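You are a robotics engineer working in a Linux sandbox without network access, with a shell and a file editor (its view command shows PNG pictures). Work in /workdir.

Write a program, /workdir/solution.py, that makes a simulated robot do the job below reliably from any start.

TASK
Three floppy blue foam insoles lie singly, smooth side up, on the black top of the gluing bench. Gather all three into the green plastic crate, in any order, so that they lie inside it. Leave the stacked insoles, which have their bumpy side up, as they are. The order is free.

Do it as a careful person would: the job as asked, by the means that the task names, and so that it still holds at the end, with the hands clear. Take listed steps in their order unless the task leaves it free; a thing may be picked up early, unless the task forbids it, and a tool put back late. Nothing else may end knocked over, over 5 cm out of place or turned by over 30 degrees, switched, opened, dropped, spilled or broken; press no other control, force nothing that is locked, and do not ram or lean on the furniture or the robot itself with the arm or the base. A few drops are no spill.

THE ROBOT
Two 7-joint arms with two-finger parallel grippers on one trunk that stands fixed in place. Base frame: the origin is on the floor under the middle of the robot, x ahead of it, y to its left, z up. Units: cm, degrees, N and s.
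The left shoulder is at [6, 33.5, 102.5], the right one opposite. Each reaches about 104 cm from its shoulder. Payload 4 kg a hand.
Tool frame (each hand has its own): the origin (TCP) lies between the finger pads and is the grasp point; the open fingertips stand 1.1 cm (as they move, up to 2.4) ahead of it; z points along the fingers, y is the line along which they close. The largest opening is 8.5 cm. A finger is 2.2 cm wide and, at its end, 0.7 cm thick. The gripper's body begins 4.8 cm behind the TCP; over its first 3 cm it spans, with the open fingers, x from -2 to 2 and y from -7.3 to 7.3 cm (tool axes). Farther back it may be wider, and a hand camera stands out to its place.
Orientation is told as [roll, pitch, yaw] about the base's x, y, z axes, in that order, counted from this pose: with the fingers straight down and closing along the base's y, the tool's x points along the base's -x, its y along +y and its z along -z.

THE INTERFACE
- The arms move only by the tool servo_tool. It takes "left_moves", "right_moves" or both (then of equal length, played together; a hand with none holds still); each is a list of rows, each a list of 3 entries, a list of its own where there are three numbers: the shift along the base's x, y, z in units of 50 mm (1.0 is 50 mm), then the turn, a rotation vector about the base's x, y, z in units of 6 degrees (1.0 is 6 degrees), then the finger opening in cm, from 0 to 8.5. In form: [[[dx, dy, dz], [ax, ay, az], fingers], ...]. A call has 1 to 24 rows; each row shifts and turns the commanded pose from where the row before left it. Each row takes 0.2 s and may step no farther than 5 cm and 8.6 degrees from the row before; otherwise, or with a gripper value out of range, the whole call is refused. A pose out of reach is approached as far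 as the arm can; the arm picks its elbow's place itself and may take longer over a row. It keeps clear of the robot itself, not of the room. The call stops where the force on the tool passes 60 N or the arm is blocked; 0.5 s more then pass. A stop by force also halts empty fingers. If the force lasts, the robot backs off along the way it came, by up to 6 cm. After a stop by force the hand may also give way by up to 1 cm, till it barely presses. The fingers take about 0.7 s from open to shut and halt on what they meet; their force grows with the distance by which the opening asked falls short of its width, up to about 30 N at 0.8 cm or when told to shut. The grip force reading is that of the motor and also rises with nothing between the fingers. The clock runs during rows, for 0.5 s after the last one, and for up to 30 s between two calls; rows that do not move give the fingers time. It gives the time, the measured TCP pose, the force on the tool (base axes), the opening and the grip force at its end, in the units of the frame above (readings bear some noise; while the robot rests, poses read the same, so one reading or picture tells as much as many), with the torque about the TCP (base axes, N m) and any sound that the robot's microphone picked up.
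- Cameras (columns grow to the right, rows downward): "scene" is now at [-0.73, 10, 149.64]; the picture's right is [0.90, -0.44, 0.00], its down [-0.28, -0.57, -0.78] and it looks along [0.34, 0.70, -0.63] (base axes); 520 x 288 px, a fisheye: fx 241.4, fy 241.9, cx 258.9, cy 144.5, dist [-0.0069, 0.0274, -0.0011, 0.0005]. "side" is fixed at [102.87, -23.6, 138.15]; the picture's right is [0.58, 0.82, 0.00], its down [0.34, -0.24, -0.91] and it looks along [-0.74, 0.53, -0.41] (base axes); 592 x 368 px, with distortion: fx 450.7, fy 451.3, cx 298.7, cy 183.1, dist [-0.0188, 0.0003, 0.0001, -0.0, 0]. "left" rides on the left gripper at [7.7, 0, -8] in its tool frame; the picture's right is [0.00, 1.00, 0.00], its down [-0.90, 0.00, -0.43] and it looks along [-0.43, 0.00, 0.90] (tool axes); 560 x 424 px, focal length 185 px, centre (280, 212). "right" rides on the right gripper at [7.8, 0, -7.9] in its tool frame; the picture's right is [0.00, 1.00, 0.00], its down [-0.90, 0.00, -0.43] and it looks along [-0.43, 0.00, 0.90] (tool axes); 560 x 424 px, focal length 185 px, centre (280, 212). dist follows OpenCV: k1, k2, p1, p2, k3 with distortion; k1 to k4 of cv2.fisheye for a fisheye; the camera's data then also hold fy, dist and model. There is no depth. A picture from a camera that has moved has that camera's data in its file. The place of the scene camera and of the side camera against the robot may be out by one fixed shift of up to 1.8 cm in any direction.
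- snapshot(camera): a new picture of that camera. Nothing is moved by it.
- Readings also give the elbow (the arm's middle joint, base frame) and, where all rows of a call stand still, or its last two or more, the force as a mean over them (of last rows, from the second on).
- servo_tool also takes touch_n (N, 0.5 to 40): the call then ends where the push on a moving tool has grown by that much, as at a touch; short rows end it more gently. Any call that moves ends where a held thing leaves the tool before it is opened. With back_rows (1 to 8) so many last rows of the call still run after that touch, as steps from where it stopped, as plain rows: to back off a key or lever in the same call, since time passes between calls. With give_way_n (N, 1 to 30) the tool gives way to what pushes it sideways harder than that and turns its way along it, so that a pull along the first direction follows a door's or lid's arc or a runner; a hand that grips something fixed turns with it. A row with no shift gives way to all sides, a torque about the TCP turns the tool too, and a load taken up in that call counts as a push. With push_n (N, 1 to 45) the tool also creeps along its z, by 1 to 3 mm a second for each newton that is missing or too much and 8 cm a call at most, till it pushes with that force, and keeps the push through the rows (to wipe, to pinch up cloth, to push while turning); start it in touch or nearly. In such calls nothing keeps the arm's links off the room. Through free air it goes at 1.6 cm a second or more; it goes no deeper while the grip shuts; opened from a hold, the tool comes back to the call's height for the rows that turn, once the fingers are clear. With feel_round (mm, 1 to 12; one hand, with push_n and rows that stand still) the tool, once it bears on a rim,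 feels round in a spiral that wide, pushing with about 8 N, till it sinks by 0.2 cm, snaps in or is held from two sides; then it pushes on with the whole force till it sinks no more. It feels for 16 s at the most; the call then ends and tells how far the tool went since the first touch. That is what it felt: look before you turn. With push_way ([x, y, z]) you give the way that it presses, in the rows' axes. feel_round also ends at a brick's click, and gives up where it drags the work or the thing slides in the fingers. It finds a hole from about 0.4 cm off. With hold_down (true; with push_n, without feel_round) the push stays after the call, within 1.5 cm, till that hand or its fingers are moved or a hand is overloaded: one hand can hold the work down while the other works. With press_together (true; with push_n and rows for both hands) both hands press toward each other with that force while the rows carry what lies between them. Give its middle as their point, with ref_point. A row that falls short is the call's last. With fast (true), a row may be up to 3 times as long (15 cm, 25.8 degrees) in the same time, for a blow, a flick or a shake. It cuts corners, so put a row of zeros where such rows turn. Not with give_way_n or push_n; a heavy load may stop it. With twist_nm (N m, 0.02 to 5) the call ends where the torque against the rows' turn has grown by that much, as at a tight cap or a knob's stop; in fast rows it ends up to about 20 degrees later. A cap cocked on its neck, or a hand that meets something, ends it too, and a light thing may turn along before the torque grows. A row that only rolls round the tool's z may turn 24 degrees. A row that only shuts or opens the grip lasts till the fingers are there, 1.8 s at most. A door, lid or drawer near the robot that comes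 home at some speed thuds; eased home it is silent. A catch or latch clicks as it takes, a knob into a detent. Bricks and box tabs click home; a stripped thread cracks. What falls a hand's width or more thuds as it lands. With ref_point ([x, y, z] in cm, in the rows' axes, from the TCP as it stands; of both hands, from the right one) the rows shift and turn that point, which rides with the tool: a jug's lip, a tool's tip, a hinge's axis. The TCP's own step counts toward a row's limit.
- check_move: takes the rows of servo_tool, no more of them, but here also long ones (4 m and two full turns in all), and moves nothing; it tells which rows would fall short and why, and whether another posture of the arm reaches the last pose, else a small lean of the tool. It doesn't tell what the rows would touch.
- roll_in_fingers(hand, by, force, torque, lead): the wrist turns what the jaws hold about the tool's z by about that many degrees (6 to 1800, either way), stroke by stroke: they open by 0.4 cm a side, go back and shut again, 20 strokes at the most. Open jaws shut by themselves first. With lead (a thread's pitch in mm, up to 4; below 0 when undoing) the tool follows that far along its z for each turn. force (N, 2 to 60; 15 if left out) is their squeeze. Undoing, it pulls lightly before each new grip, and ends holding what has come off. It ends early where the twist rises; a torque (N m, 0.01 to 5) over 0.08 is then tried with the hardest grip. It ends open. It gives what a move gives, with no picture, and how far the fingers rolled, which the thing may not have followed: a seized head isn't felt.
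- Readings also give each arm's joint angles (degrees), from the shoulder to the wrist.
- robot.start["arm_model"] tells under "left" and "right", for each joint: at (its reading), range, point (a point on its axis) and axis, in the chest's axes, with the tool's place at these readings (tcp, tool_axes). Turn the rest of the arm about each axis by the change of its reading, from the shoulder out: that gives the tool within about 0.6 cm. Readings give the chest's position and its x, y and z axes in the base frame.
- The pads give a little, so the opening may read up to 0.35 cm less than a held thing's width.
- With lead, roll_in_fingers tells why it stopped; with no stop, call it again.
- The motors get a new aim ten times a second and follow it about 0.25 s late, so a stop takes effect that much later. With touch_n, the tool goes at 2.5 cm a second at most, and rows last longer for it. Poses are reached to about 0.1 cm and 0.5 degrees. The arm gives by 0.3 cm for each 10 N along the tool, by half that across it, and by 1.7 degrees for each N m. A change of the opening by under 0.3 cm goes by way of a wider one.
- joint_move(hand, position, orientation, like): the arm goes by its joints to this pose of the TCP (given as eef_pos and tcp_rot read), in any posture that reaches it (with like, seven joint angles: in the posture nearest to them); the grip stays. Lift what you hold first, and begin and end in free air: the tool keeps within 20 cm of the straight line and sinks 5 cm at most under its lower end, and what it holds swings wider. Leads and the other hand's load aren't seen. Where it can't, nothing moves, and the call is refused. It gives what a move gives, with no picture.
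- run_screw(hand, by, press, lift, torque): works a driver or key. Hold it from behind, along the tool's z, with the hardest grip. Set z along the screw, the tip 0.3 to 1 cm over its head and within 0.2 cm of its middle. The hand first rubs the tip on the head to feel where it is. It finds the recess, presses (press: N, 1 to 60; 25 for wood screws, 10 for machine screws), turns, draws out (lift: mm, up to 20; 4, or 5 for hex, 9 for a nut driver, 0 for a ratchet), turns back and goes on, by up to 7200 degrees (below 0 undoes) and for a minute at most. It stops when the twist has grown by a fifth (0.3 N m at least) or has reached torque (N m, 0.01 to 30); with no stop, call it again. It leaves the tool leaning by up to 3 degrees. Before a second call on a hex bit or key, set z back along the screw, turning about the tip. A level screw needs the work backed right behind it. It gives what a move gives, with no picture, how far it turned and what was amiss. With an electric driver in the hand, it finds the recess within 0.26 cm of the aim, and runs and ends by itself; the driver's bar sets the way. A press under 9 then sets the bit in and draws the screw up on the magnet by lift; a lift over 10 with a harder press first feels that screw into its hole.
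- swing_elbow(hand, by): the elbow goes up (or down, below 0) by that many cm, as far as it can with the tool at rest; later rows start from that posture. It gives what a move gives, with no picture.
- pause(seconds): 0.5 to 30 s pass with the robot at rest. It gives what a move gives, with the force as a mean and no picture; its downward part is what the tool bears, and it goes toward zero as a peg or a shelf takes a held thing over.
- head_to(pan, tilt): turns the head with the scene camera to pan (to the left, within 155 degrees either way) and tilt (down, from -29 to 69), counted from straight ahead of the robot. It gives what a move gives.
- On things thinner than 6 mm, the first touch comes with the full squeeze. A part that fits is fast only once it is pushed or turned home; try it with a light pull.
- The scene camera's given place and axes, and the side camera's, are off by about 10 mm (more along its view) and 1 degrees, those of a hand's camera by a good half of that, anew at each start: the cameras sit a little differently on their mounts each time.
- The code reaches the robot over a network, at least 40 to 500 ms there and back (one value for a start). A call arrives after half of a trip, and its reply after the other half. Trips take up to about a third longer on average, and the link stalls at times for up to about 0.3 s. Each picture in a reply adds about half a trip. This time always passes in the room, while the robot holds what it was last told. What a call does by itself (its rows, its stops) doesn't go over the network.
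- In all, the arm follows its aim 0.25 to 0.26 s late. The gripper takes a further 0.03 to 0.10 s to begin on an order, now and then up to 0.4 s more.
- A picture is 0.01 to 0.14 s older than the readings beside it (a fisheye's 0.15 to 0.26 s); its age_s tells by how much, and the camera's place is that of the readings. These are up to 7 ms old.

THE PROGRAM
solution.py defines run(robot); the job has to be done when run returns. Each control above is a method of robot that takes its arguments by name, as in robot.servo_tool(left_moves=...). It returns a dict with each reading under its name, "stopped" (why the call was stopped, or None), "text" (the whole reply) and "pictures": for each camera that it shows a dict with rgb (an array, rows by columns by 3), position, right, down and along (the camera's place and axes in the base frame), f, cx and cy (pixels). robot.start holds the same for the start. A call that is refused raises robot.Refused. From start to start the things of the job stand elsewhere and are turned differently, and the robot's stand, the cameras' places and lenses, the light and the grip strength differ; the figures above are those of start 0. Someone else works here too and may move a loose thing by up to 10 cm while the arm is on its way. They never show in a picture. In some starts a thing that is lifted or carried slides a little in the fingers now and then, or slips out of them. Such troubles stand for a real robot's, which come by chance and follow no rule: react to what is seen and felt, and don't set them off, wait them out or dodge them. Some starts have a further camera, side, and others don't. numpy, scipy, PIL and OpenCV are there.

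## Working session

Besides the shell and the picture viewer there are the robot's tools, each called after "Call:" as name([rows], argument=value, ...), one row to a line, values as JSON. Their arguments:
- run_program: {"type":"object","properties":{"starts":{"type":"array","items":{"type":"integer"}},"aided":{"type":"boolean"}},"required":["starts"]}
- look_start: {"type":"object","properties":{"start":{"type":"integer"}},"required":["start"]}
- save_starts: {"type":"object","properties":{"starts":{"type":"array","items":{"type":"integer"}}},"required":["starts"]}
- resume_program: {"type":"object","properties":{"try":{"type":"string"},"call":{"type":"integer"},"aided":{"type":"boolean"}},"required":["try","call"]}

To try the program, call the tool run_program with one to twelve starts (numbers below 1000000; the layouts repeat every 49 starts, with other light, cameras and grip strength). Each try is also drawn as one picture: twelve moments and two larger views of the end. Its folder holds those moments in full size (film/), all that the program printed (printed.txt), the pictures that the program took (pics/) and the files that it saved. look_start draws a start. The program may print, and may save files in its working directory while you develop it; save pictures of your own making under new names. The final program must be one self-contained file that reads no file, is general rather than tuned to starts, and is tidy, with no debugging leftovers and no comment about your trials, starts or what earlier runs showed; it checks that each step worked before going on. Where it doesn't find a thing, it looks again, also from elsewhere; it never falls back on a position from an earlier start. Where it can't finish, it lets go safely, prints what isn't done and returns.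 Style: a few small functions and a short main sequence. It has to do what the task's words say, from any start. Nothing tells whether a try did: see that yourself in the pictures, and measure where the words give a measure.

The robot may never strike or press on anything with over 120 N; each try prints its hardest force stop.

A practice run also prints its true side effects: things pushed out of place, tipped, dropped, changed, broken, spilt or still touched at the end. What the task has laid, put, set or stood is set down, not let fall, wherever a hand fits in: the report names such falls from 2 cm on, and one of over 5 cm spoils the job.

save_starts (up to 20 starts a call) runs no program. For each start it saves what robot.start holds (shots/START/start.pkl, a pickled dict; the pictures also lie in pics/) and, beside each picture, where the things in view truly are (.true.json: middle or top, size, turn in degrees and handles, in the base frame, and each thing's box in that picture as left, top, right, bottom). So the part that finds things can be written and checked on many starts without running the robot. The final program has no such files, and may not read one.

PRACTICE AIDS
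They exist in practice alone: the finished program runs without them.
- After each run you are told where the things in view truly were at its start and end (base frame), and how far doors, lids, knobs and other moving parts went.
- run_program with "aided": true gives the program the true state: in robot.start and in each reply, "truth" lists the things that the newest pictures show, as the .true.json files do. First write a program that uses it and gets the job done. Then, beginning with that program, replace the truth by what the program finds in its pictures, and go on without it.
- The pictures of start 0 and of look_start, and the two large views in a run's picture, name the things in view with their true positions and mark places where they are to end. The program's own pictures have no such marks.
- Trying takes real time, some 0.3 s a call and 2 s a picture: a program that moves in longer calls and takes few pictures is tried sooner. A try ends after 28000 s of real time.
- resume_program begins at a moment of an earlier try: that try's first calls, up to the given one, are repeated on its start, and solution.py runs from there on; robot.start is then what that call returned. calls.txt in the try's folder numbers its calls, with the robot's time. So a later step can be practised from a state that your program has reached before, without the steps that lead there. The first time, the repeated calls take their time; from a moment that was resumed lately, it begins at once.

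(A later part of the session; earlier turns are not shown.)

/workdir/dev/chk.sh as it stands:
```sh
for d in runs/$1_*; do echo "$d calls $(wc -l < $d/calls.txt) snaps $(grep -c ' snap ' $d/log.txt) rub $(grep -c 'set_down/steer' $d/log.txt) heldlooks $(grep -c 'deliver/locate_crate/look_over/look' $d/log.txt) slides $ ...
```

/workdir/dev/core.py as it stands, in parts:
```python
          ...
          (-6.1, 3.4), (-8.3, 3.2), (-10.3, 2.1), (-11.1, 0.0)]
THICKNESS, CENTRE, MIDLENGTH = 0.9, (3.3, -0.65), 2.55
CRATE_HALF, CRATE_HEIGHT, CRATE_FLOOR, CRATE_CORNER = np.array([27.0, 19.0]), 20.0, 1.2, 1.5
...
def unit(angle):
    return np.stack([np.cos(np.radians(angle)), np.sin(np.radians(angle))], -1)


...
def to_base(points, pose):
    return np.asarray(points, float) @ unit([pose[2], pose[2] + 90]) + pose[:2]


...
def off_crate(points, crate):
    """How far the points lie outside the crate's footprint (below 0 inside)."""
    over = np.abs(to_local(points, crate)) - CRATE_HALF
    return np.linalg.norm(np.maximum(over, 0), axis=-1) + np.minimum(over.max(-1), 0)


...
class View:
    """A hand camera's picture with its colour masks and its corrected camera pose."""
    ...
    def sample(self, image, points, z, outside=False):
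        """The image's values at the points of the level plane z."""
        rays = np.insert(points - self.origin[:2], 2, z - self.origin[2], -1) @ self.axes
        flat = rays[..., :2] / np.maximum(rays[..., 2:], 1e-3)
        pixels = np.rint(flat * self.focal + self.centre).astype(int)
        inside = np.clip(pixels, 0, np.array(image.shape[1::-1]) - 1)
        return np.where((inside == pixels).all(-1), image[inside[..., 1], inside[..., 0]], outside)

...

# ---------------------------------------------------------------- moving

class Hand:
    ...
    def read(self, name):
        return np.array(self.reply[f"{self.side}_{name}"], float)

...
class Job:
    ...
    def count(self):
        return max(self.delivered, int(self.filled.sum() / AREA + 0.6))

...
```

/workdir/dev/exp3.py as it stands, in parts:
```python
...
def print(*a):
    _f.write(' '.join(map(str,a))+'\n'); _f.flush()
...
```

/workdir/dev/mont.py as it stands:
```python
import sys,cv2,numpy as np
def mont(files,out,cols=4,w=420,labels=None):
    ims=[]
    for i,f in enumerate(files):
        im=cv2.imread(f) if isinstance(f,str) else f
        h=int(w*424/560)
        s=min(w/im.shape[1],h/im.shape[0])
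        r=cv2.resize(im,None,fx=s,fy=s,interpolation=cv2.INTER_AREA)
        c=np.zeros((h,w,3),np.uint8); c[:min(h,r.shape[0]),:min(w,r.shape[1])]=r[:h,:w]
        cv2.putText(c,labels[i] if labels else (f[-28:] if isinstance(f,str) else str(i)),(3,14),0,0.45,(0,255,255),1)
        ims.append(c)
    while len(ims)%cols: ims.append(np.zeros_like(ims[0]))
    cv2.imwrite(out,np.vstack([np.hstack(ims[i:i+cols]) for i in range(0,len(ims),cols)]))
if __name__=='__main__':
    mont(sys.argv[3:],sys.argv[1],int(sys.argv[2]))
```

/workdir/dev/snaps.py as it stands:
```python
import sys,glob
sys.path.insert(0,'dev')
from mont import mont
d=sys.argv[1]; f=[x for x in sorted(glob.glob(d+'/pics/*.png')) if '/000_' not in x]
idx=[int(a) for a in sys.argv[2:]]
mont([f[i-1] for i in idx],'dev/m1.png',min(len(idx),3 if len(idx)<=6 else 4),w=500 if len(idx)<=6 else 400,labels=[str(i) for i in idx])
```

```bash
cd /workdir && sh dev/chk.sh 035; for d in runs/035_*; do echo $d; grep -E "pick/look|deliver/set_down/steer|deliver/move/steer" $d/log.txt | grep -o " w [0-9.]* g [0-9.]*" | tr '\n' ';' ; echo; done | cut -c1-330
```

```text
runs/035_start115666 calls 91 snaps 32 rub 3 heldlooks 0 slides 0 Done: all three insoles lie in the crate. 
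runs/035_start203556 calls 91 snaps 32 rub 3 heldlooks 0 slides 0 Done: all three insoles lie in the crate. 
runs/035_start212473 calls 89 snaps 32 rub 3 heldlooks 0 slides 0 Done: all three insoles lie in the crate. 
runs/035_start222963 calls 89 snaps 32 rub 3 heldlooks 0 slides 0 Done: all three insoles lie in the crate. 
runs/035_start256372 calls 109 snaps 38 rub 3 heldlooks 0 slides 1 Done: all three insoles lie in the crate. 
runs/035_start266441 calls 91 snaps 32 rub 3 heldlooks 0 slides 0 Done: all three insoles lie in the crate. 
runs/035_start267448 calls 89 snaps 32 rub 3 heldlooks 0 slides 0 Done: all three insoles lie in the crate. 
runs/035_start3018 calls 91 snaps 32 rub 3 heldlooks 0 slides 0 Done: all three insoles lie in the crate. 
runs/035_start336446 calls 95 snaps 32 rub 3 heldlooks 0 slides 0 Done: all three insoles lie in the crate. 
runs/035_start346104 calls 89 snaps 32 rub 3 heldlooks 0 slides 0 Done: all three insoles lie in the crate. 
runs/035_start714373 calls 109 snaps 37 rub 3 heldlooks 0 slides 1 Done: all three insoles lie in the crate. 
runs/035_start8697 calls 109 snaps 38 rub 3 heldlooks 0 slides 1 Done: all three insoles lie in the crate. 
runs/035_start115666
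 w 5.53 g 14.1; w 5.53 g 13.6; w 5.53 g 13.8; w 5.53 g 13.5; w 8.48 g 0.1; w 8.48 g 0.0; w 5.6 g 13.0; w 5.6 g 13.1; w 5.6 g 13.2; w 5.6 g 12.6; w 8.48 g 0.0; w 8.48 g 0.1; w 5.59 g 13.3; w 5.59 g 12.9; w 5.59 g 13.0; w 5.59 g 12.9; w 8.51 g 0.0; w 8.51 g 0.0;
runs/035_start203556
 w 5.56 g 13.1; w 5.56 g 13.0; w 5.56 g 13.0; w 5.56 g 13.4; w 8.51 g 0.1; w 8.51 g 0.0; w 5.63 g 12.5; w 5.63 g 12.4; w 5.63 g 12.4; w 5.63 g 12.5; w 8.46 g 0.1; w 8.46 g 0.1; w 5.64 g 13.2; w 5.64 g 13.0; w 5.64 g 12.9; w 5.64 g 12.7; w 8.31 g 0.0; w 8.31 g 0.1;
runs/035_start212473
 w 5.56 g 13.4; w 5.56 g 13.4; w 5.56 g 13.7; w 5.56 g 13.6; w 8.52 g 0.1; w 8.52 g 0.0; w 5.56 g 14.0; w 5.56 g 13.8; w 5.56 g 13.2; w 5.56 g 13.1; w 8.51 g 0.2; w 8.51 g 0.1; w 5.56 g 13.9; w 5.56 g 13.0; w 5.56 g 13.5; w 5.56 g 13.9; w 8.29 g 0.1; w 8.29 g 0.0;
runs/035_start222963
 w 5.58 g 12.5; w 5.58 g 12.6; w 5.58 g 12.9; w 5.58 g 12.8; w 8.51 g 0.0; w 8.51 g 0.0; w 5.52 g 13.3; w 5.52 g 12.3; w 5.52 g 12.8; w 5.52 g 13.0; w 8.28 g 0.1; w 8.28 g 0.1; w 5.56 g 13.9; w 5.56 g 13.7; w 5.56 g 13.7; w 5.56 g 13.5; w 8.3 g 0.1; w 8.53 g 0.0;
runs/035_start256372
 w 5.62 g 11.9; w 5.62 g 11.8; w 5.62 g 11.9; w 5.62 g 11.9; w 8.45 g 0.0; w 8.45 g 0.1; w 5.67 g 11.3; w 5.67 g 12.1; w 5.67 g 12.3; w 5.67 g 11.6; w 8.27 g 0.1; w 8.27 g 0.1; w 5.72 g 12.1; w 5.72 g 12.2; w 5.72 g 11.8; w 5.72 g 12.2; w 8.49 g 0.1; w 8.49 g 0.1;
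runs/035_start266441
 w 5.58 g 12.6; w 5.58 g 12.8; w 5.58 g 13.2; w 5.58 g 12.1; w 8.53 g 0.1; w 8.53 g 0.0; w 5.66 g 13.0; w 5.66 g 12.8; w 5.66 g 12.6; w 5.66 g 12.5; w 8.29 g 0.1; w 8.29 g 0.1; w 5.58 g 12.6; w 5.58 g 12.8; w 5.58 g 12.5; w 5.58 g 12.5; w 8.27 g 0.1; w 8.27 g 0.1;
runs/035_start267448
 w 5.64 g 13.3; w 5.64 g 12.9; w 5.64 g 13.1; w 5.64 g 13.1; w 8.47 g 0.0; w 8.47 g 0.1; w 5.59 g 13.1; w 5.59 g 12.8; w 5.59 g 12.8; w 5.59 g 13.0; w 8.3 g 0.1; w 8.3 g 0.0; w 5.57 g 12.4; w 5.57 g 12.2; w 5.57 g 12.4; w 5.57 g 12.5; w 8.3 g 0.0; w 8.3 g 0.0;
runs/035_start3018
 w 5.59 g 12.7; w 5.59 g 12.6; w 5.59 g 13.3; w 5.59 g 13.1; w 8.32 g 0.0; w 8.32 g 0.0; w 5.59 g 13.2; w 5.59 g 13.0; w 5.59 g 13.4; w 5.59 g 13.1; w 8.27 g 0.0; w 8.27 g 0.1; w 5.65 g 13.1; w 5.65 g 12.4; w 5.65 g 12.6; w 5.65 g 12.6; w 8.33 g 0.1; w 8.33 g 0.1;
runs/035_start336446
 w 5.8 g 10.9; w 5.76 g 10.7; w 5.76 g 11.2; w 5.76 g 10.9; w 5.76 g 10.7; w 8.55 g 0.1; w 8.55 g 0.1; w 5.8 g 10.8; w 5.8 g 11.2; w 5.8 g 10.9; w 5.8 g 10.7; w 5.8 g 11.2; w 8.53 g 0.0; w 8.53 g 0.0; w 5.76 g 10.5; w 5.76 g 10.3; w 5.76 g 10.7; w 5.76 g 10.5; w 5.76 g 11.0; w 8.54 g 0.2; w 8.54 g 0.1;
runs/035_start346104
 w 5.47 g 14.0; w 5.47 g 14.4; w 5.47 g 14.5; w 5.47 g 14.3; w 8.47 g 0.0; w 8.47 g 0.1; w 5.51 g 13.8; w 5.51 g 13.4; w 5.51 g 13.7; w 5.51 g 13.4; w 8.32 g 0.0; w 8.32 g 0.1; w 5.47 g 14.2; w 5.47 g 13.7; w 5.47 g 13.7; w 5.47 g 13.7; w 8.34 g 0.1; w 8.34 g 0.1;
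runs/035_start714373
 w 5.51 g 13.6; w 5.51 g 14.3; w 5.51 g 14.0; w 5.51 g 13.8; w 8.5 g 0.0; w 8.5 g 0.1; w 5.53 g 13.5; w 5.53 g 12.9; w 5.53 g 13.4; w 5.53 g 13.7; w 8.5 g 0.1; w 8.5 g 0.0; w 5.53 g 13.2; w 5.53 g 14.1; w 5.53 g 13.6; w 5.53 g 14.1; w 8.48 g 0.1; w 8.48 g 0.0;
runs/035_start8697
 w 5.53 g 13.6; w 5.53 g 12.9; w 5.53 g 13.3; w 5.53 g 12.9; w 8.29 g 0.0; w 8.29 g 0.1; w 5.55 g 13.4; w 5.55 g 13.4; w 5.55 g 13.0; w 5.55 g 13.5; w 8.54 g 0.0; w 8.54 g 0.0; w 5.61 g 12.7; w 5.61 g 12.2; w 5.61 g 12.7; w 5.61 g 12.7; w 8.29 g 0.0; w 8.29 g 0.0;
```

Call:
run_program(starts=[464633,503738,319501,865931,328942,291796,316253,615454,479857,34757,580082,666329])

```text
start 464633: the program ran to its end; ended at 205 s after 91 calls; force stops 0; side effects: none; picture: runs/036_start464633/film.png
truly, at the start (base frame, cm): size 43 right insole middle [39.4, 18.0, 72.5]; spare crate top [28.2, 71.8, 73.2], turned 70.0 degrees; size 43 right insole middle [39.4, 30.0, 72.5]; size 43 right insole middle [39.4, 6.0, 72.5]
truly, at the end (base frame, cm): size 43 right insole middle [23.7, 61.9, 73.7]; spare crate top [28.2, 71.8, 73.2], turned 70.0 degrees; size 43 right insole middle [27.7, 72.3, 73.7]; size 43 right insole middle [31.5, 82.7, 73.7]
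truly, parts that move: glue roller turns from 0 (shut) to 360 (open) degrees: 0 at the start, 0 to 0 on the way, 0 at the end; pressure roller turns from 0 (shut) to 360 (open) degrees: 0 at the start, 0 to 0 on the way, 0 at the end; belt switch turns from -45 (shut) to 45 (open) degrees: -45 at the start, -45 to -45 on the way, -45 at the end; gluer switch turns from -45 (shut) to 45 (open) degrees: -45 at the start, -45 to -45 on the way, -45 at the end; belt speed dial turns from -45 (shut) to 45 (open) degrees: -45 at the start, -45 to -45 on the way, -45 at the end; heater switch turns from -45 (shut) to 45 (open) degrees: -45 at the start, -45 to -45 on the way, -45 at the end; temperature dial turns from -45 (shut) to 45 (open) degrees: 0 at the start, 0 to 0 on the way, 0 at the end
Done: all three insoles lie in the crate.

start 503738: the program ran to its end; ended at 212 s after 89 calls; force stops 0; side effects: none; picture: runs/036_start503738/film.png
truly, at the start (base frame, cm): size 43 right insole middle [39.4, 23.0, 72.5]; spare crate top [30.6, 79.0, 73.2], turned 47.0 degrees; size 43 right insole middle [39.4, 35.0, 72.5]; size 43 right insole middle [39.4, 11.0, 72.5]
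truly, at the end (base frame, cm): size 43 right insole middle [23.4, 70.0, 73.7]; spare crate top [30.6, 79.0, 73.2], turned 47.0 degrees; size 43 right insole middle [30.7, 78.2, 73.7]; size 43 right insole middle [37.7, 86.2, 73.7]
truly, parts that move: glue roller turns from 0 (shut) to 360 (open) degrees: 0 at the start, 0 to 0 on the way, 0 at the end; pressure roller turns from 0 (shut) to 360 (open) degrees: 0 at the start, 0 to 0 on the way, 0 at the end; belt switch turns from -45 (shut) to 45 (open) degrees: -45 at the start, -45 to -45 on the way, -45 at the end; belt speed dial turns from -45 (shut) to 45 (open) degrees: -45 at the start, -45 to -45 on the way, -45 at the end; gluer switch turns from -45 (shut) to 45 (open) degrees: -45 at the start, -45 to -45 on the way, -45 at the end; heater switch turns from -45 (shut) to 45 (open) degrees: -45 at the start, -45 to -45 on the way, -45 at the end; temperature dial turns from -45 (shut) to 45 (open) degrees: 0 at the start, 0 to 0 on the way, 0 at the end
Done: all three insoles lie in the crate.

start 319501: the program ran to its end; ended at 205 s after 105 calls; force stops 0; side effects: none; picture: runs/036_start319501/film.png
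truly, at the start (base frame, cm): size 43 right insole middle [39.4, 23.0, 72.5]; spare crate top [40.7, 65.5, 73.2], turned -103.0 degrees; size 43 right insole middle [39.5, 33.6, 72.5]; size 43 right insole middle [39.4, 11.0, 72.5]; spare crate middle [40.7, 65.5, 82.0], turned -103.0 degrees
truly, at the end (base frame, cm): size 43 right insole middle [40.2, 66.0, 73.7]; spare crate top [40.7, 65.5, 73.2], turned -103.0 degrees; size 43 right insole middle [42.7, 76.9, 73.7]; size 43 right insole middle [37.9, 55.3, 73.7]
truly, parts that move: glue roller turns from 0 (shut) to 360 (open) degrees: 0 at the start, 0 to 0 on the way, 0 at the end; gluer switch turns from -45 (shut) to 45 (open) degrees: -45 at the start, -45 to -45 on the way, -45 at the end; belt switch turns from -45 (shut) to 45 (open) degrees: -45 at the start, -45 to -45 on the way, -45 at the end; pressure roller turns from 0 (shut) to 360 (open) degrees: 0 at the start, 0 to 0 on the way, 0 at the end; belt speed dial turns from -45 (shut) to 45 (open) degrees: -45 at the start, -45 to -45 on the way, -45 at the end; heater switch turns from -45 (shut) to 45 (open) degrees: -45 at the start, -45 to -45 on the way, -45 at the end
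Done: all three insoles lie in the crate.

start 865931: the program ran to its end; ended at 193 s after 89 calls; force stops 0; side effects: none; picture: runs/036_start865931/film.png
truly, at the start (base frame, cm): size 43 right insole middle [44.4, 28.0, 72.5]; spare crate top [39.0, 70.3, 73.2], turned 169.0 degrees; size 43 right insole middle [44.4, 40.0, 72.5]; size 43 right insole middle [44.4, 16.0, 72.5]; spare crate middle [39.0, 70.3, 82.0], turned 169.0 degrees
truly, at the end (base frame, cm): size 43 right insole middle [49.2, 67.8, 73.7]; spare crate top [39.0, 70.3, 73.2], turned 169.0 degrees; size 43 right insole middle [38.4, 69.7, 73.7]; size 43 right insole middle [27.5, 71.9, 73.7]
truly, parts that move: glue roller turns from 0 (shut) to 360 (open) degrees: 0 at the start, 0 to 0 on the way, 0 at the end; pressure roller turns from 0 (shut) to 360 (open) degrees: 0 at the start, 0 to 0 on the way, 0 at the end; handle of the glue can turns from 0 (shut) to 90 (open) degrees: -0 at the start, -0 to -0 on the way, -0 at the end; belt switch turns from -45 (shut) to 45 (open) degrees: -45 at the start, -45 to -45 on the way, -45 at the end
Done: all three insoles lie in the crate.

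start 328942: the program ran to its end; ended at 191 s after 89 calls; force stops 0; side effects: none; picture: runs/036_start328942/film.png
truly, at the start (base frame, cm): size 43 right insole middle [39.4, 23.0, 72.5]; spare crate top [28.3, 76.7, 73.2], turned 17.0 degrees; size 43 right insole middle [39.4, 35.0, 72.5]; size 43 right insole middle [39.4, 11.0, 72.5]
truly, at the end (base frame, cm): size 43 right insole middle [17.8, 72.6, 73.7]; spare crate top [28.3, 76.7, 73.2], turned 17.0 degrees; size 43 right insole middle [28.1, 75.7, 73.7]; size 43 right insole middle [38.7, 79.0, 73.7]
truly, parts that move: glue roller turns from 0 (shut) to 360 (open) degrees: 0 at the start, 0 to 0 on the way, 0 at the end; pressure roller turns from 0 (shut) to 360 (open) degrees: 0 at the start, 0 to 0 on the way, 0 at the end; gluer switch turns from -45 (shut) to 45 (open) degrees: -45 at the start, -45 to -45 on the way, -45 at the end; belt switch turns from -45 (shut) to 45 (open) degrees: -45 at the start, -45 to -45 on the way, -45 at the end; belt speed dial turns from -45 (shut) to 45 (open) degrees: -45 at the start, -45 to -45 on the way, -45 at the end; heater switch turns from -45 (shut) to 45 (open) degrees: -45 at the start, -45 to -45 on the way, -45 at the end
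Done: all three insoles lie in the crate.

start 291796: the program ran to its end; ended at 186 s after 91 calls; force stops 0; side effects: none; picture: runs/036_start291796/film.png
truly, at the start (base frame, cm): size 43 right insole middle [39.4, 18.0, 72.5]; spare crate top [29.4, 74.8, 73.2], turned -54.0 degrees; size 43 right insole middle [39.4, 30.0, 72.5]; size 43 right insole middle [39.4, 6.0, 72.5]
truly, at the end (base frame, cm): size 43 right insole middle [35.0, 66.0, 73.7]; spare crate top [29.4, 74.8, 73.2], turned -54.0 degrees; size 43 right insole middle [28.8, 74.8, 73.7]; size 43 right insole middle [22.4, 83.7, 73.7]
truly, parts that move: glue roller turns from 0 (shut) to 360 (open) degrees: 0 at the start, 0 to 0 on the way, 0 at the end; pressure roller turns from 0 (shut) to 360 (open) degrees: 0 at the start, 0 to 0 on the way, 0 at the end; gluer switch turns from -45 (shut) to 45 (open) degrees: -45 at the start, -45 to -45 on the way, -45 at the end; belt switch turns from -45 (shut) to 45 (open) degrees: -45 at the start, -45 to -45 on the way, -45 at the end; belt speed dial turns from -45 (shut) to 45 (open) degrees: -45 at the start, -45 to -45 on the way, -45 at the end; heater switch turns from -45 (shut) to 45 (open) degrees: -45 at the start, -45 to -45 on the way, -45 at the end
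Done: all three insoles lie in the crate.

start 316253: the program ran to its end; ended at 190 s after 91 calls; force stops 0; side effects: none; picture: runs/036_start316253/film.png
truly, at the start (base frame, cm): size 43 right insole middle [39.4, 23.0, 72.5]; spare crate top [29.9, 75.1, 73.2], turned 166.0 degrees; size 43 right insole middle [39.4, 35.0, 72.5]; size 43 right insole middle [39.4, 11.0, 72.5]
truly, at the end (base frame, cm): size 43 right insole middle [39.7, 72.1, 73.7]; spare crate top [29.9, 75.1, 73.2], turned 166.0 degrees; size 43 right insole middle [29.5, 74.4, 73.7]; size 43 right insole middle [18.7, 77.2, 73.7]
truly, parts that move: glue roller turns from 0 (shut) to 360 (open) degrees: 0 at the start, 0 to 0 on the way, 0 at the end; pressure roller turns from 0 (shut) to 360 (open) degrees: 0 at the start, 0 to 0 on the way, 0 at the end; gluer switch turns from -45 (shut) to 45 (open) degrees: -45 at the start, -45 to -45 on the way, -45 at the end; belt switch turns from -45 (shut) to 45 (open) degrees: -45 at the start, -45 to -45 on the way, -45 at the end; belt speed dial turns from -45 (shut) to 45 (open) degrees: -45 at the start, -45 to -45 on the way, -45 at the end
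Done: all three insoles lie in the crate.

start 615454: the program ran to its end; ended at 225 s after 93 calls; force stops 0; side effects: none; picture: runs/036_start615454/film.png
truly, at the start (base frame, cm): size 43 right insole middle [58.3, -4.5, 72.5]; spare crate top [81.5, 35.5, 73.2], turned 143.0 degrees; size 43 right insole middle [66.8, 4.0, 72.5]; size 43 right insole middle [49.8, -13.0, 72.5]
truly, at the end (base frame, cm): size 43 right insole middle [71.4, 44.0, 73.7]; spare crate top [81.5, 35.5, 73.2], turned 143.0 degrees; size 43 right insole middle [79.9, 37.3, 73.7]; size 43 right insole middle [75.8, 40.8, 74.5]; size 43 left insole middle [64.3, -74.0, 96.3]; size 43 left insole middle [63.2, -72.3, 92.0]; size 43 left insole middle [63.8, -72.8, 92.8]; size 43 left insole middle [62.2, -70.9, 89.5]; size 43 left insole middle [61.7, -70.4, 88.6]; size 43 left insole middle [64.0, -73.7, 93.7]; size 43 left insole middle [64.9, -74.4, 95.3]; size 43 left insole middle [63.6, -72.1, 91.1]; size 43 left insole middle [62.8, -72.3, 90.3]; size 43 left insole middle [65.1, -73.9, 94.5]; size 43 left insole middle [62.2, -70.6, 87.7]; size 43 left insole middle [62.2, -70.4, 86.9]
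truly, parts that move: handle of the glue can turns from 0 (shut) to 90 (open) degrees: -0 at the start, -0 to -0 on the way, -0 at the end
Done: all three insoles lie in the crate.

start 479857: the program ran to its end; ended at 190 s after 91 calls; force stops 0; side effects: none; picture: runs/036_start479857/film.png
truly, at the start (base frame, cm): size 43 right insole middle [39.4, 23.0, 72.5]; spare crate top [31.9, 77.8, 73.2], turned -52.0 degrees; size 43 right insole middle [39.4, 35.0, 72.5]; size 43 right insole middle [39.4, 11.0, 72.5]
truly, at the end (base frame, cm): size 43 right insole middle [37.9, 69.1, 73.7]; spare crate top [31.9, 77.8, 73.2], turned -52.0 degrees; size 43 right insole middle [31.1, 77.9, 73.7]; size 43 right insole middle [24.1, 86.6, 73.7]
truly, parts that move: glue roller turns from 0 (shut) to 360 (open) degrees: 0 at the start, 0 to 0 on the way, 0 at the end; pressure roller turns from 0 (shut) to 360 (open) degrees: 0 at the start, 0 to 0 on the way, 0 at the end
Done: all three insoles lie in the crate.

start 34757: the program ran to its end; ended at 185 s after 89 calls; force stops 0; side effects: none; picture: runs/036_start34757/film.png
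truly, at the start (base frame, cm): size 43 right insole middle [39.4, 23.0, 72.5]; spare crate top [31.8, 78.1, 73.2], turned -87.0 degrees; size 43 right insole middle [39.4, 35.0, 72.5]; size 43 right insole middle [39.4, 11.0, 72.5]
truly, at the end (base frame, cm): size 43 right insole middle [31.8, 67.7, 73.7]; spare crate top [31.8, 78.1, 73.2], turned -87.0 degrees; size 43 right insole middle [31.3, 78.7, 73.7]; size 43 right insole middle [30.4, 89.5, 73.7]
truly, parts that move: glue roller turns from 0 (shut) to 360 (open) degrees: 0 at the start, 0 to 0 on the way, 0 at the end; pressure roller turns from 0 (shut) to 360 (open) degrees: 0 at the start, 0 to 0 on the way, 0 at the end
Done: all three insoles lie in the crate.

start 580082: the program ran to its end; ended at 186 s after 89 calls; force stops 0; side effects: none; picture: runs/036_start580082/film.png
truly, at the start (base frame, cm): size 43 right insole middle [39.4, 18.0, 72.5]; spare crate top [31.0, 74.6, 73.2], turned -75.0 degrees; size 43 right insole middle [39.4, 30.0, 72.5]; size 43 right insole middle [39.4, 6.0, 72.5]; spare crate middle [31.0, 74.6, 82.0], turned -75.0 degrees
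truly, at the end (base frame, cm): size 43 right insole middle [33.2, 64.3, 73.7]; spare crate top [31.0, 74.6, 73.2], turned -75.0 degrees; size 43 right insole middle [29.9, 75.1, 73.7]; size 43 right insole middle [27.6, 85.7, 73.7]
truly, parts that move: glue roller turns from 0 (shut) to 360 (open) degrees: 0 at the start, 0 to 0 on the way, 0 at the end; pressure roller turns from 0 (shut) to 360 (open) degrees: 0 at the start, 0 to 0 on the way, 0 at the end; belt switch turns from -45 (shut) to 45 (open) degrees: -45 at the start, -45 to -45 on the way, -45 at the end; belt speed dial turns from -45 (shut) to 45 (open) degrees: -45 at the start, -45 to -45 on the way, -45 at the end
Done: all three insoles lie in the crate.

start 666329: the program ran to its end; ended at 193 s after 89 calls; force stops 0; side effects: none; picture: runs/036_start666329/film.png
truly, at the start (base frame, cm): size 43 right insole middle [44.4, 23.0, 72.5]; spare crate top [38.8, 68.5, 73.2], turned -177.0 degrees; size 43 right insole middle [44.4, 35.0, 72.5]; size 43 right insole middle [44.4, 11.0, 72.5]; spare crate middle [38.8, 68.5, 82.0], turned -177.0 degrees
truly, at the end (base frame, cm): size 43 right insole middle [49.5, 68.3, 73.7]; spare crate top [38.8, 68.5, 73.2], turned -177.0 degrees; size 43 right insole middle [38.5, 67.6, 73.7]; size 43 right insole middle [26.2, 67.3, 73.7]
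truly, parts that move: glue roller turns from 0 (shut) to 360 (open) degrees: 0 at the start, 0 to 0 on the way, 0 at the end; pressure roller turns from 0 (shut) to 360 (open) degrees: 0 at the start, 0 to 0 on the way, 0 at the end; handle of the glue can turns from 0 (shut) to 90 (open) degrees: -0 at the start, -0 to -0 on the way, -0 at the end; gluer switch turns from -45 (shut) to 45 (open) degrees: -45 at the start, -45 to -45 on the way, -45 at the end; belt switch turns from -45 (shut) to 45 (open) degrees: -45 at the start, -45 to -45 on the way, -45 at the end; belt speed dial turns from -45 (shut) to 45 (open) degrees: -45 at the start, -45 to -45 on the way, -45 at the end
Done: all three insoles lie in the crate.
```

```bash
cd /workdir && sh dev/chk.sh 036; tail -32 runs/036_start666329/log.txt | cut -c1-200; grep " snap " runs/036_start666329/log.txt | tail -7
```

```text
runs/036_start291796 calls 91 snaps 32 rub 3 heldlooks 0 slides 0 Done: all three insoles lie in the crate. 
runs/036_start316253 calls 91 snaps 32 rub 3 heldlooks 0 slides 0 Done: all three insoles lie in the crate. 
runs/036_start319501 calls 105 snaps 37 rub 3 heldlooks 0 slides 1 Done: all three insoles lie in the crate. 
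runs/036_start328942 calls 89 snaps 32 rub 3 heldlooks 0 slides 0 Done: all three insoles lie in the crate. 
runs/036_start34757 calls 89 snaps 32 rub 3 heldlooks 0 slides 0 Done: all three insoles lie in the crate. 
runs/036_start464633 calls 91 snaps 32 rub 3 heldlooks 0 slides 0 Done: all three insoles lie in the crate. 
runs/036_start479857 calls 91 snaps 32 rub 3 heldlooks 0 slides 0 Done: all three insoles lie in the crate. 
runs/036_start503738 calls 89 snaps 32 rub 3 heldlooks 0 slides 0 Done: all three insoles lie in the crate. 
runs/036_start580082 calls 89 snaps 32 rub 3 heldlooks 0 slides 0 Done: all three insoles lie in the crate. 
runs/036_start615454 calls 93 snaps 32 rub 5 heldlooks 0 slides 0 Done: all three insoles lie in the crate. 
runs/036_start666329 calls 89 snaps 32 rub 3 heldlooks 0 slides 0 Done: all three insoles lie in the crate. 
runs/036_start865931 calls 89 snaps 32 rub 3 heldlooks 0 slides 0 Done: all three insoles lie in the crate. 
65 servo l t143 [47.64, 10.42, 98.2] [0.2, 0.0, 176.8] F [0.2, -1.2, -0.3] w 8.52 g 0.1  fetch/pick/move/steer
66 snap 25 fetch/pick/recheck/look
  == recheck [([47.5, 10.2, 177.0], 1, 0.72)]
67 servo l t150 [47.42, 10.26, 85.07] [-0.1, 0.0, 177.2] F [0.7, 0.1, 0.5] w 8.52 g 0.1  fetch/pick/move/steer
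68 snap 26 fetch/pick/recheck/look
  == recheck [([47.6, 10.2, 177.0], 1, 0.51)]
69 servo l t154 [47.5, 10.08, 77.3] [-0.2, 0.0, 177.2] F [-0.1, 0.4, -0.3] w 8.52 g 0.0  fetch/pick/move/steer
70 snap 27 fetch/pick/recheck/look
  == recheck [([47.6, 10.2, 177.2], 1, 0.3)]
71 servo l t156 [47.62, 10.12, 76.1] [-0.1, 0.0, 177.2] F [-0.1, -0.9, 0.4] w 8.52 g 0.1  fetch/pick/move/steer
72 servo l t158 [47.67, 10.09, 73.08] [0.0, 0.0, 177.2] F [0.2, -0.9, 1.1] w 8.52 g 0.1 stopped in row 10 (left hand): the force on the tool changed by as much as was asked; the commanded pose now lie
73 servo l t160 [47.59, 10.15, 73.96] [0.0, 0.1, 177.1] F [-0.5, 0.9, -0.4] w 5.68 g 12.1  fetch/pick/move/steer
74 servo l t161 [47.6, 10.15, 78.02] [0.0, 0.2, 177.1] F [-0.3, 0.0, -0.8] w 5.68 g 12.0  fetch/pick/move/steer
75 snap 28 _run_code/fetch/pick/look
76 servo l t164 [47.57, 10.23, 98.17] [0.0, 0.2, 177.1] F [0.5, 0.2, 0.0] w 5.68 g 12.0  pick/rise/move/steer
  == pick (np.float64(71.97), (np.float64(1.0), np.float64(-0.0)))
77 servo l t168 [27.72, 70.58, 108.0] [0.3, 0.0, -87.5] F [-0.4, 0.0, -0.5] w 5.68 g 11.5  _run_code/deliver/move/steer
78 snap 29 _run_code/deliver/locate_crate/look
  == locate_crate [38.96 68.64  3.08]
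79 servo l t169 [27.55, 70.4, 97.98] [0.2, -0.2, -87.1] F [-0.7, -0.1, -0.8] w 5.68 g 12.5  _run_code/deliver/move/steer
80 servo l t178 [27.72, 70.63, 78.68] [-0.3, 0.0, -87.5] F [0.1, 0.0, -1.2] w 5.68 g 11.8  _run_code/deliver/move/steer
81 servo l t180 [27.72, 70.65, 75.69] [0.0, 0.0, -87.5] F [-0.2, 0.4, -0.6] w 5.68 g 11.2  _run_code/deliver/set_down/steer
82 servo l t182 [27.7, 70.6, 75.67] [0.1, 0.0, -87.5] F [0.0, -0.3, -0.1] w 7.8 g 0.0  deliver/set_down/move/steer
83 servo l t185 [27.72, 70.62, 84.09] [0.1, 0.1, -87.5] F [-0.5, -1.0, -0.2] w 7.8 g 0.1  deliver/set_down/move/steer
84 snap 30 _run_code/deliver/set_down/look
85 servo l t186 [27.65, 70.42, 98.09] [0.1, 0.1, -87.5] F [0.2, 0.1, 0.2] w 8.32 g 0.1  _run_code/deliver/move/steer
86 servo l t188 [27.62, 70.65, 107.97] [-0.1, -0.1, -87.6] F [0.6, 0.5, 0.5] w 8.32 g 0.0  _run_code/deliver/move/steer
87 snap 31 _run_module_as_main/_run_code/deliver/look
  == deliver 3
88 snap 32 _run_code/fetch/locate_crate/look
  == locate_crate [38.95 68.63  3.11]
89 servo l t193 [43.84, 23.05, 107.99] [-0.2, 0.0, 164.6] F [-0.6, 0.5, -0.5] w 8.32 g 0.1  _run_code/withdraw/move/steer
68 snap 26 fetch/pick/recheck/look
70 snap 27 fetch/pick/recheck/look
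75 snap 28 _run_code/fetch/pick/look
78 snap 29 _run_code/deliver/locate_crate/look
84 snap 30 _run_code/deliver/set_down/look
87 snap 31 _run_module_as_main/_run_code/deliver/look
88 snap 32 _run_code/fetch/locate_crate/look
```

```bash
cd /workdir && python3 dev/snaps.py runs/036_start666329 27 28 29 30 31 32; grep -n -B3 -A12 "set_down/steer" runs/036_start615454/log.txt | tail -30 | cut -c1-220
```

```text
74-57 servo l t142 [69.06, 41.72, 84.27] [0.0, 0.3, 52.8] F [-0.5, 0.1, 0.4] w 7.85 g 0.1  deliver/set_down/move/steer
75-58 snap 21 _run_code/deliver/set_down/look
76-59 servo l t145 [68.79, 41.87, 98.73] [0.0, -0.3, 52.5] F [0.7, -0.5, -1.0] w 8.52 g 0.2  _run_code/deliver/move/steer
77-60 servo l t146 [67.62, 41.22, 108.97] [-0.1, -0.4, 52.3] F [0.0, 0.3, -1.1] w 8.52 g 0.1  _run_code/deliver/move/steer
78-61 snap 22 _run_module_as_main/_run_code/deliver/look
79-  == deliver 2
80-62 snap 23 _run_code/fetch/locate_crate/look
81-  == locate_crate [ 81.56  35.31 -37.22]
82-63 servo l t151 [51.79, 0.64, 109.21] [0.0, 0.1, 144.6] F [0.8, 1.0, -0.1] w 8.52 g 0.1  find_loose/look_over/move/steer
83-64 snap 24 fetch/find_loose/look_over/look
84-  == find_loose ([([51.4, -15.9, 131.4], 1, 0.98)], np.float64(2.0721649484536084), 2)
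--
103-  == locate_crate [ 81.57  35.25 -37.28]
104-79 servo l t184 [72.42, 38.98, 98.99] [0.0, 0.0, 53.0] F [-0.3, -0.9, -0.8] w 5.64 g 12.0  _run_code/deliver/move/steer
105-80 servo l t193 [73.42, 38.67, 79.62] [0.0, 0.0, 52.5] F [-0.1, -0.2, 0.4] w 5.64 g 11.9  _run_code/deliver/move/steer
106:81 servo l t196 [73.4, 38.51, 76.36] [0.0, 0.0, 52.6] F [-0.9, 0.2, 0.5] w 5.64 g 11.9  _run_code/deliver/set_down/steer
107-82 servo l t198 [73.31, 38.61, 76.44] [0.0, 0.0, 52.6] F [-0.2, -0.1, -0.1] w 7.85 g 0.1  deliver/set_down/move/steer
108-83 servo l t201 [73.45, 38.71, 85.16] [-0.1, 0.0, 52.5] F [-0.5, -0.5, -0.3] w 7.85 g 0.1  deliver/set_down/move/steer
109-84 snap 30 _run_code/deliver/set_down/look
110:85 servo l t206 [71.33, 40.28, 76.94] [0.0, 0.0, 52.6] F [-0.3, 0.0, 0.8] w 7.85 g 0.1  _run_code/deliver/set_down/steer
111-86 servo l t209 [73.55, 38.55, 85.19] [0.0, 0.0, 52.5] F [-0.1, -0.1, 0.2] w 7.85 g 0.1  deliver/set_down/move/steer
112:87 servo l t213 [75.33, 37.11, 77.06] [0.0, 0.0, 52.5] F [0.2, 0.1, -0.5] w 7.85 g 0.0  _run_code/deliver/set_down/steer
113-88 servo l t216 [73.5, 38.69, 85.26] [-0.1, 0.0, 52.6] F [0.5, 0.5, 0.6] w 7.85 g 0.1  deliver/set_down/move/steer
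114-89 servo l t218 [72.46, 39.22, 98.86] [-0.1, 0.0, 52.6] F [0.0, 0.3, -0.8] w 8.48 g 0.0  _run_code/deliver/move/steer
115-90 servo l t220 [67.64, 37.75, 108.82] [0.3, -0.2, 53.0] F [0.1, -0.6, 0.8] w 8.48 g 0.0  _run_code/deliver/move/steer
116-91 snap 31 _run_module_as_main/_run_code/deliver/look
117-  == deliver 3
118-92 snap 32 _run_code/fetch/locate_crate/look
119-  == locate_crate [ 81.6   35.25 -37.3 ]
120-93 servo l t225 [56.21, -2.52, 108.96] [-0.1, 0.0, 144.2] F [0.8, 0.5, -0.2] w 8.48 g 0.0  _run_code/withdraw/move/steer
```

View /workdir/dev/m1.png

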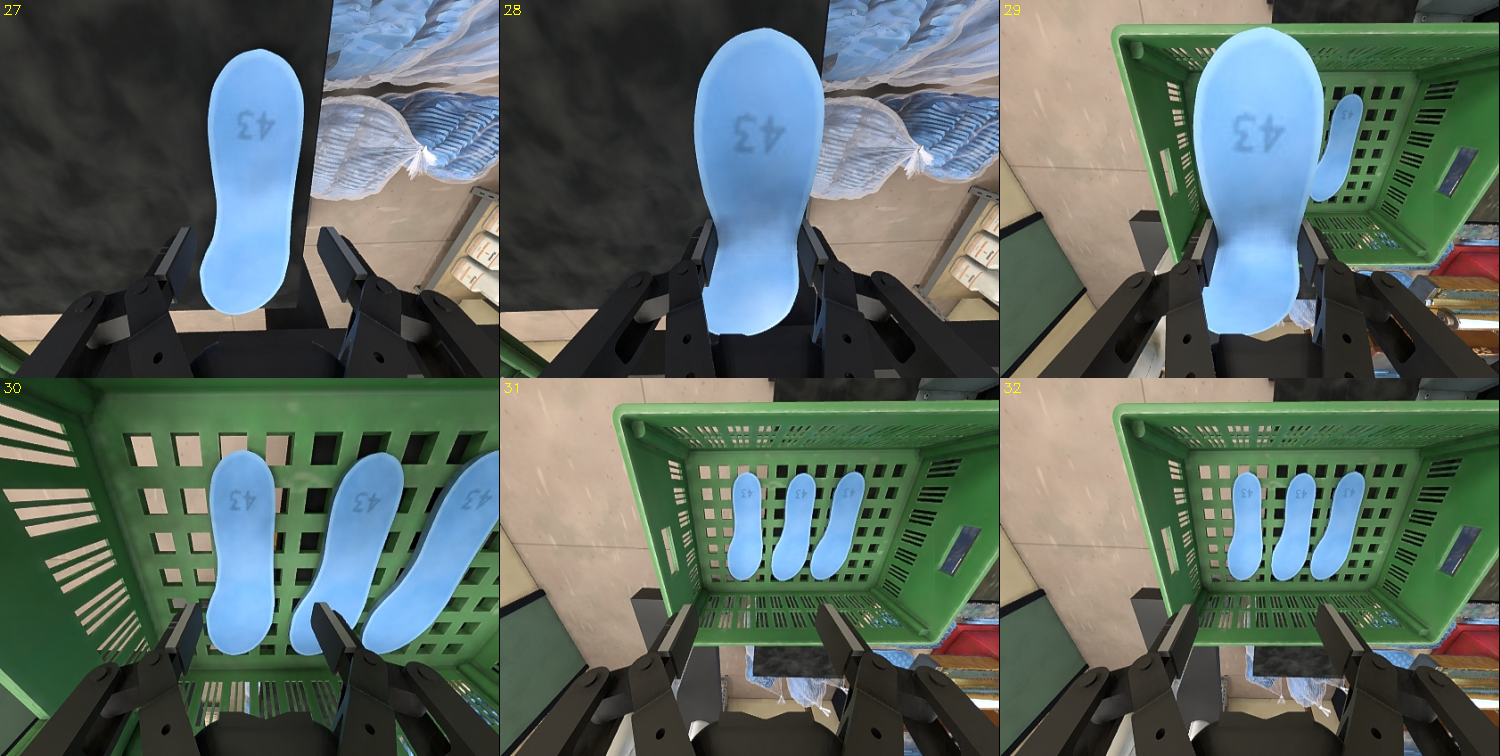

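```bash
cd /workdir && cp dev/core.py dev/core_v2.py && ls runs/034_start17/pics | head -8 && cat runs/034_start17/pics/$(ls runs/034_start17/pics | grep left.json | tail -1) && cat dev/test_off.py | head -40
```

```text
000_left.json
000_left.png
000_right.json
000_right.png
000_scene.json
000_scene.png
000_side.json
000_side.png
{"position": [34.01, 80.29, 115.98], "right": [0.7736, 0.6337, -0.0003], "down": [0.5721, -0.698, 0.4308], "along": [0.2728, -0.3334, -0.9024], "f": 184.8, "cx": 280.0, "cy": 212.0, "age_s": 0.086}import sys,pickle,json,time,glob,numpy as np
sys.path.insert(0,'dev')
from core import *
np.set_printoptions(suppress=True,precision=1)
Z=np.zeros(6)
for s in (range(0,30) if 'L' in sys.argv[1] else []):
    d=pickle.load(open(f'shots/{s}/start.pkl','rb'))
    v=View(d['pictures']['left'],Z); t0=time.time()
    z,I=find_level(v)
    print(s,round(z,1),[round(float(i.support),2) for i in I],crate_patch(v,z-.9)[1],'%.1fs'%(time.time()-t0),end=' | ' if s%2==0 else '\n')
for d in (sorted(glob.glob('runs/006_*')) if 'C' in sys.argv[1] else []):
    L=pickle.load(open(d+'/log.pkl','rb'))
    C=[t for l in L for t in l['truth'] if 'crate' in t['name'] and 'top' in t][0]
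    S=[]
    for l in L[:3]+[L[5]]:
        v=View(l['pic'],Z); S.append((v,find_smooth_insoles(v,72.9)))
    m,z,ok=calibrate(S,72.9)
    o=[]
    for l in L:
        if l['tag'] in('crate','placed','bench') or (l['tag']=='over' and l['pos'][2]>100):
            cr=find_crate([View(l['pic'],m)],z-0.9)
            o.append(l['tag'][0]+('-' if cr is None else '%.1f/%.0f'%(apart(cr,np.array(C['top'])),abs(wrap(2*(cr[2]-C['yaw']))/2))))
    print(d[-7:],[len(s[1]) for s in S],' '.join(o))
```

```bash
cd /workdir && python3 - <<'E'
import re
p='dev/core.py'; s=open(p).read()
def rep(a,b):
    global s
    assert s.count(a)==1,(a,s.count(a))
    s=s.replace(a,b)
rep('''THICKNESS, CENTRE, MIDLENGTH = 0.9, (3.3, -0.65), 2.55''','''LENGTH, THICKNESS, CENTRE, MIDLENGTH = 27.3, 0.9, (3.3, -0.65), 2.55''')
rep('''        """The image's values at the points of the level plane z."""
        rays = np.insert(points - self.origin[:2], 2, z - self.origin[2], -1) @ self.axes
''','''        """The image's values at the points with the height z."""
        rays = (np.stack(np.broadcast_arrays(points[..., 0], points[..., 1], z), -1) - self.origin) @ self.axes
''')
rep('''# ---------------------------------------------------------------- moving
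''','''def find_leaning(view, crate, bench):
    """The top and the foot of an insole that leans on a wall of the crate; None if none does."""
    corners = to_base([(1, 1), (1, -1), (-1, -1), (-1, 1)] * CRATE_HALF, crate)
    rim = np.linspace(corners, np.roll(corners, 1, 0), 40).reshape(-1, 2)
    index, heading, run = np.mgrid[:len(rim), :360:8, 8:26:2].reshape(3, -1, 1)
    top, foot, eye = rim[index], rim[index] + run[..., None] * unit(heading), view.origin[:2]
    inside = np.sign(off_crate(eye, crate))
    facing = (inside * off_crate(foot, crate) > 5) & (inside * off_crate(0.9 * top + 0.1 * eye, crate) > 0.5)
    share = np.linspace(0.1, 0.85, 10)
    z = bench + np.minimum(np.sqrt(LENGTH ** 2 - run ** 2), CRATE_HEIGHT) * (1 - share)
    spine = top + (foot - top) * share[:, None]
    score = sum(weight * view.sample(view.blue, spine + offset * unit(heading + 90), z).mean(1)
                for offset, weight in ((-6, -0.2), (-2.5, 0.3), (0, 0.4), (2.5, 0.3), (6, -0.2)))
    best = np.argmax(score * facing[:, 0])
    return (top[best, 0], foot[best, 0], score[best]) if facing[best, 0] else None


# ---------------------------------------------------------------- moving
''')
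open(p,'w').write(s)
E
cat > dev/test_lean.py <<'E'
import sys,json,glob,re,time,numpy as np
sys.path.insert(0,'dev')
from core import *
from PIL import Image
np.set_printoptions(suppress=True,precision=1)
def load(f):
    j=json.load(open(f[:-4]+'.json')); d={k:np.array(v) if isinstance(v,list) else v for k,v in j.items()}
    d['rgb']=np.array(Image.open(f).convert('RGB')); return d
def nums(t): return [float(x) for x in re.findall(r'-?\d+\.\d*(?:e-?\d+)?',t)]
for d in sys.argv[1:]:
    f=[x for x in sorted(glob.glob(d+'/pics/*.png')) if '/000_' not in x]
    out=[]
    for l in open(d+'/log.txt'):
        if '== survey' in l: n=nums(l.replace('float64','')); level=n[0]; mount=np.array(n[3:9])
        if '== locate_crate' in l: crate=np.array(nums(l))
        if ' snap ' in l and ('find_loose' in l or 'search' in l):
            k=int(l.split()[2]); v=View(load(f[k-1]),mount); t=time.time()
            r=find_leaning(v,crate,level-0.9)
            out.append('%d:%s'%(k,'-' if r is None else ('%.2f'%r[2] + (' %s %s'%(r[0],r[1]) if r[2]>0.7 else ''))))
    print(d[5:],' | '.join(out),'%.2fs'%(time.time()-t))
E
python3 dev/test_lean.py runs/034_* runs/033_* runs/036_*
```

```text
034_start1 6:0.39 | 12:0.15 | 21:0.18 | 30:0.21 0.40s
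034_start14 6:0.40 | 15:0.15 | 24:0.17 | 30:0.16 | 31:0.96 [64.1 25. ] [66.6 32.6] 0.41s
034_start17 6:0.38 | 15:0.10 | 24:0.10 | 30:0.28 | 31:1.00 [21.9 63.3] [34.7 69. ] | 32:0.16 | 33:0.08 | 34:1.00 [21.2 64.5] [34.7 68.4] | 35:- | 36:0.00 | 37:1.00 [21.9 63.3] [38.4 70.6] 0.40s
034_start2 6:0.65 | 12:0.57 | 21:0.57 | 25:0.47 | 34:0.10 0.37s
034_start21 8:0.67 | 17:0.57 | 23:0.57 | 32:0.60 | 36:0.43 0.37s
034_start22 6:0.18 | 15:0.17 | 22:0.18 | 31:0.18 0.38s
034_start3 6:0.50 | 15:0.18 | 21:0.18 | 30:0.14 0.39s
034_start5 6:0.20 | 15:0.22 | 24:0.23 | 30:0.32 0.30s
034_start6 6:0.23 | 12:0.47 | 21:0.23 | 30:0.21 0.40s
033_start0 6:0.48 | 15:0.17 | 21:0.07 | 30:0.07 0.41s
036_start291796 6:0.39 | 15:0.14 | 24:0.11 0.40s
036_start316253 6:0.26 | 15:0.24 | 24:0.22 0.40s
036_start319501 7:0.64 | 16:0.57 | 25:0.54 | 29:0.45 0.40s
036_start328942 6:0.20 | 15:0.26 | 24:0.27 0.40s
036_start34757 6:0.35 | 15:0.00 | 24:0.17 0.40s
036_start464633 6:0.50 | 15:0.24 | 24:0.24 0.41s
036_start479857 6:0.49 | 15:0.17 | 24:0.03 0.40s
036_start503738 6:0.40 | 15:0.21 | 24:0.21 0.41s
036_start580082 6:0.37 | 15:0.28 | 24:0.29 0.41s
036_start615454 6:0.40 | 15:0.18 | 24:0.18 0.41s
036_start666329 6:0.39 | 15:0.18 | 24:0.18 0.42s
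036_start865931 6:0.49 | 15:0.18 | 24:0.14 0.40s
```

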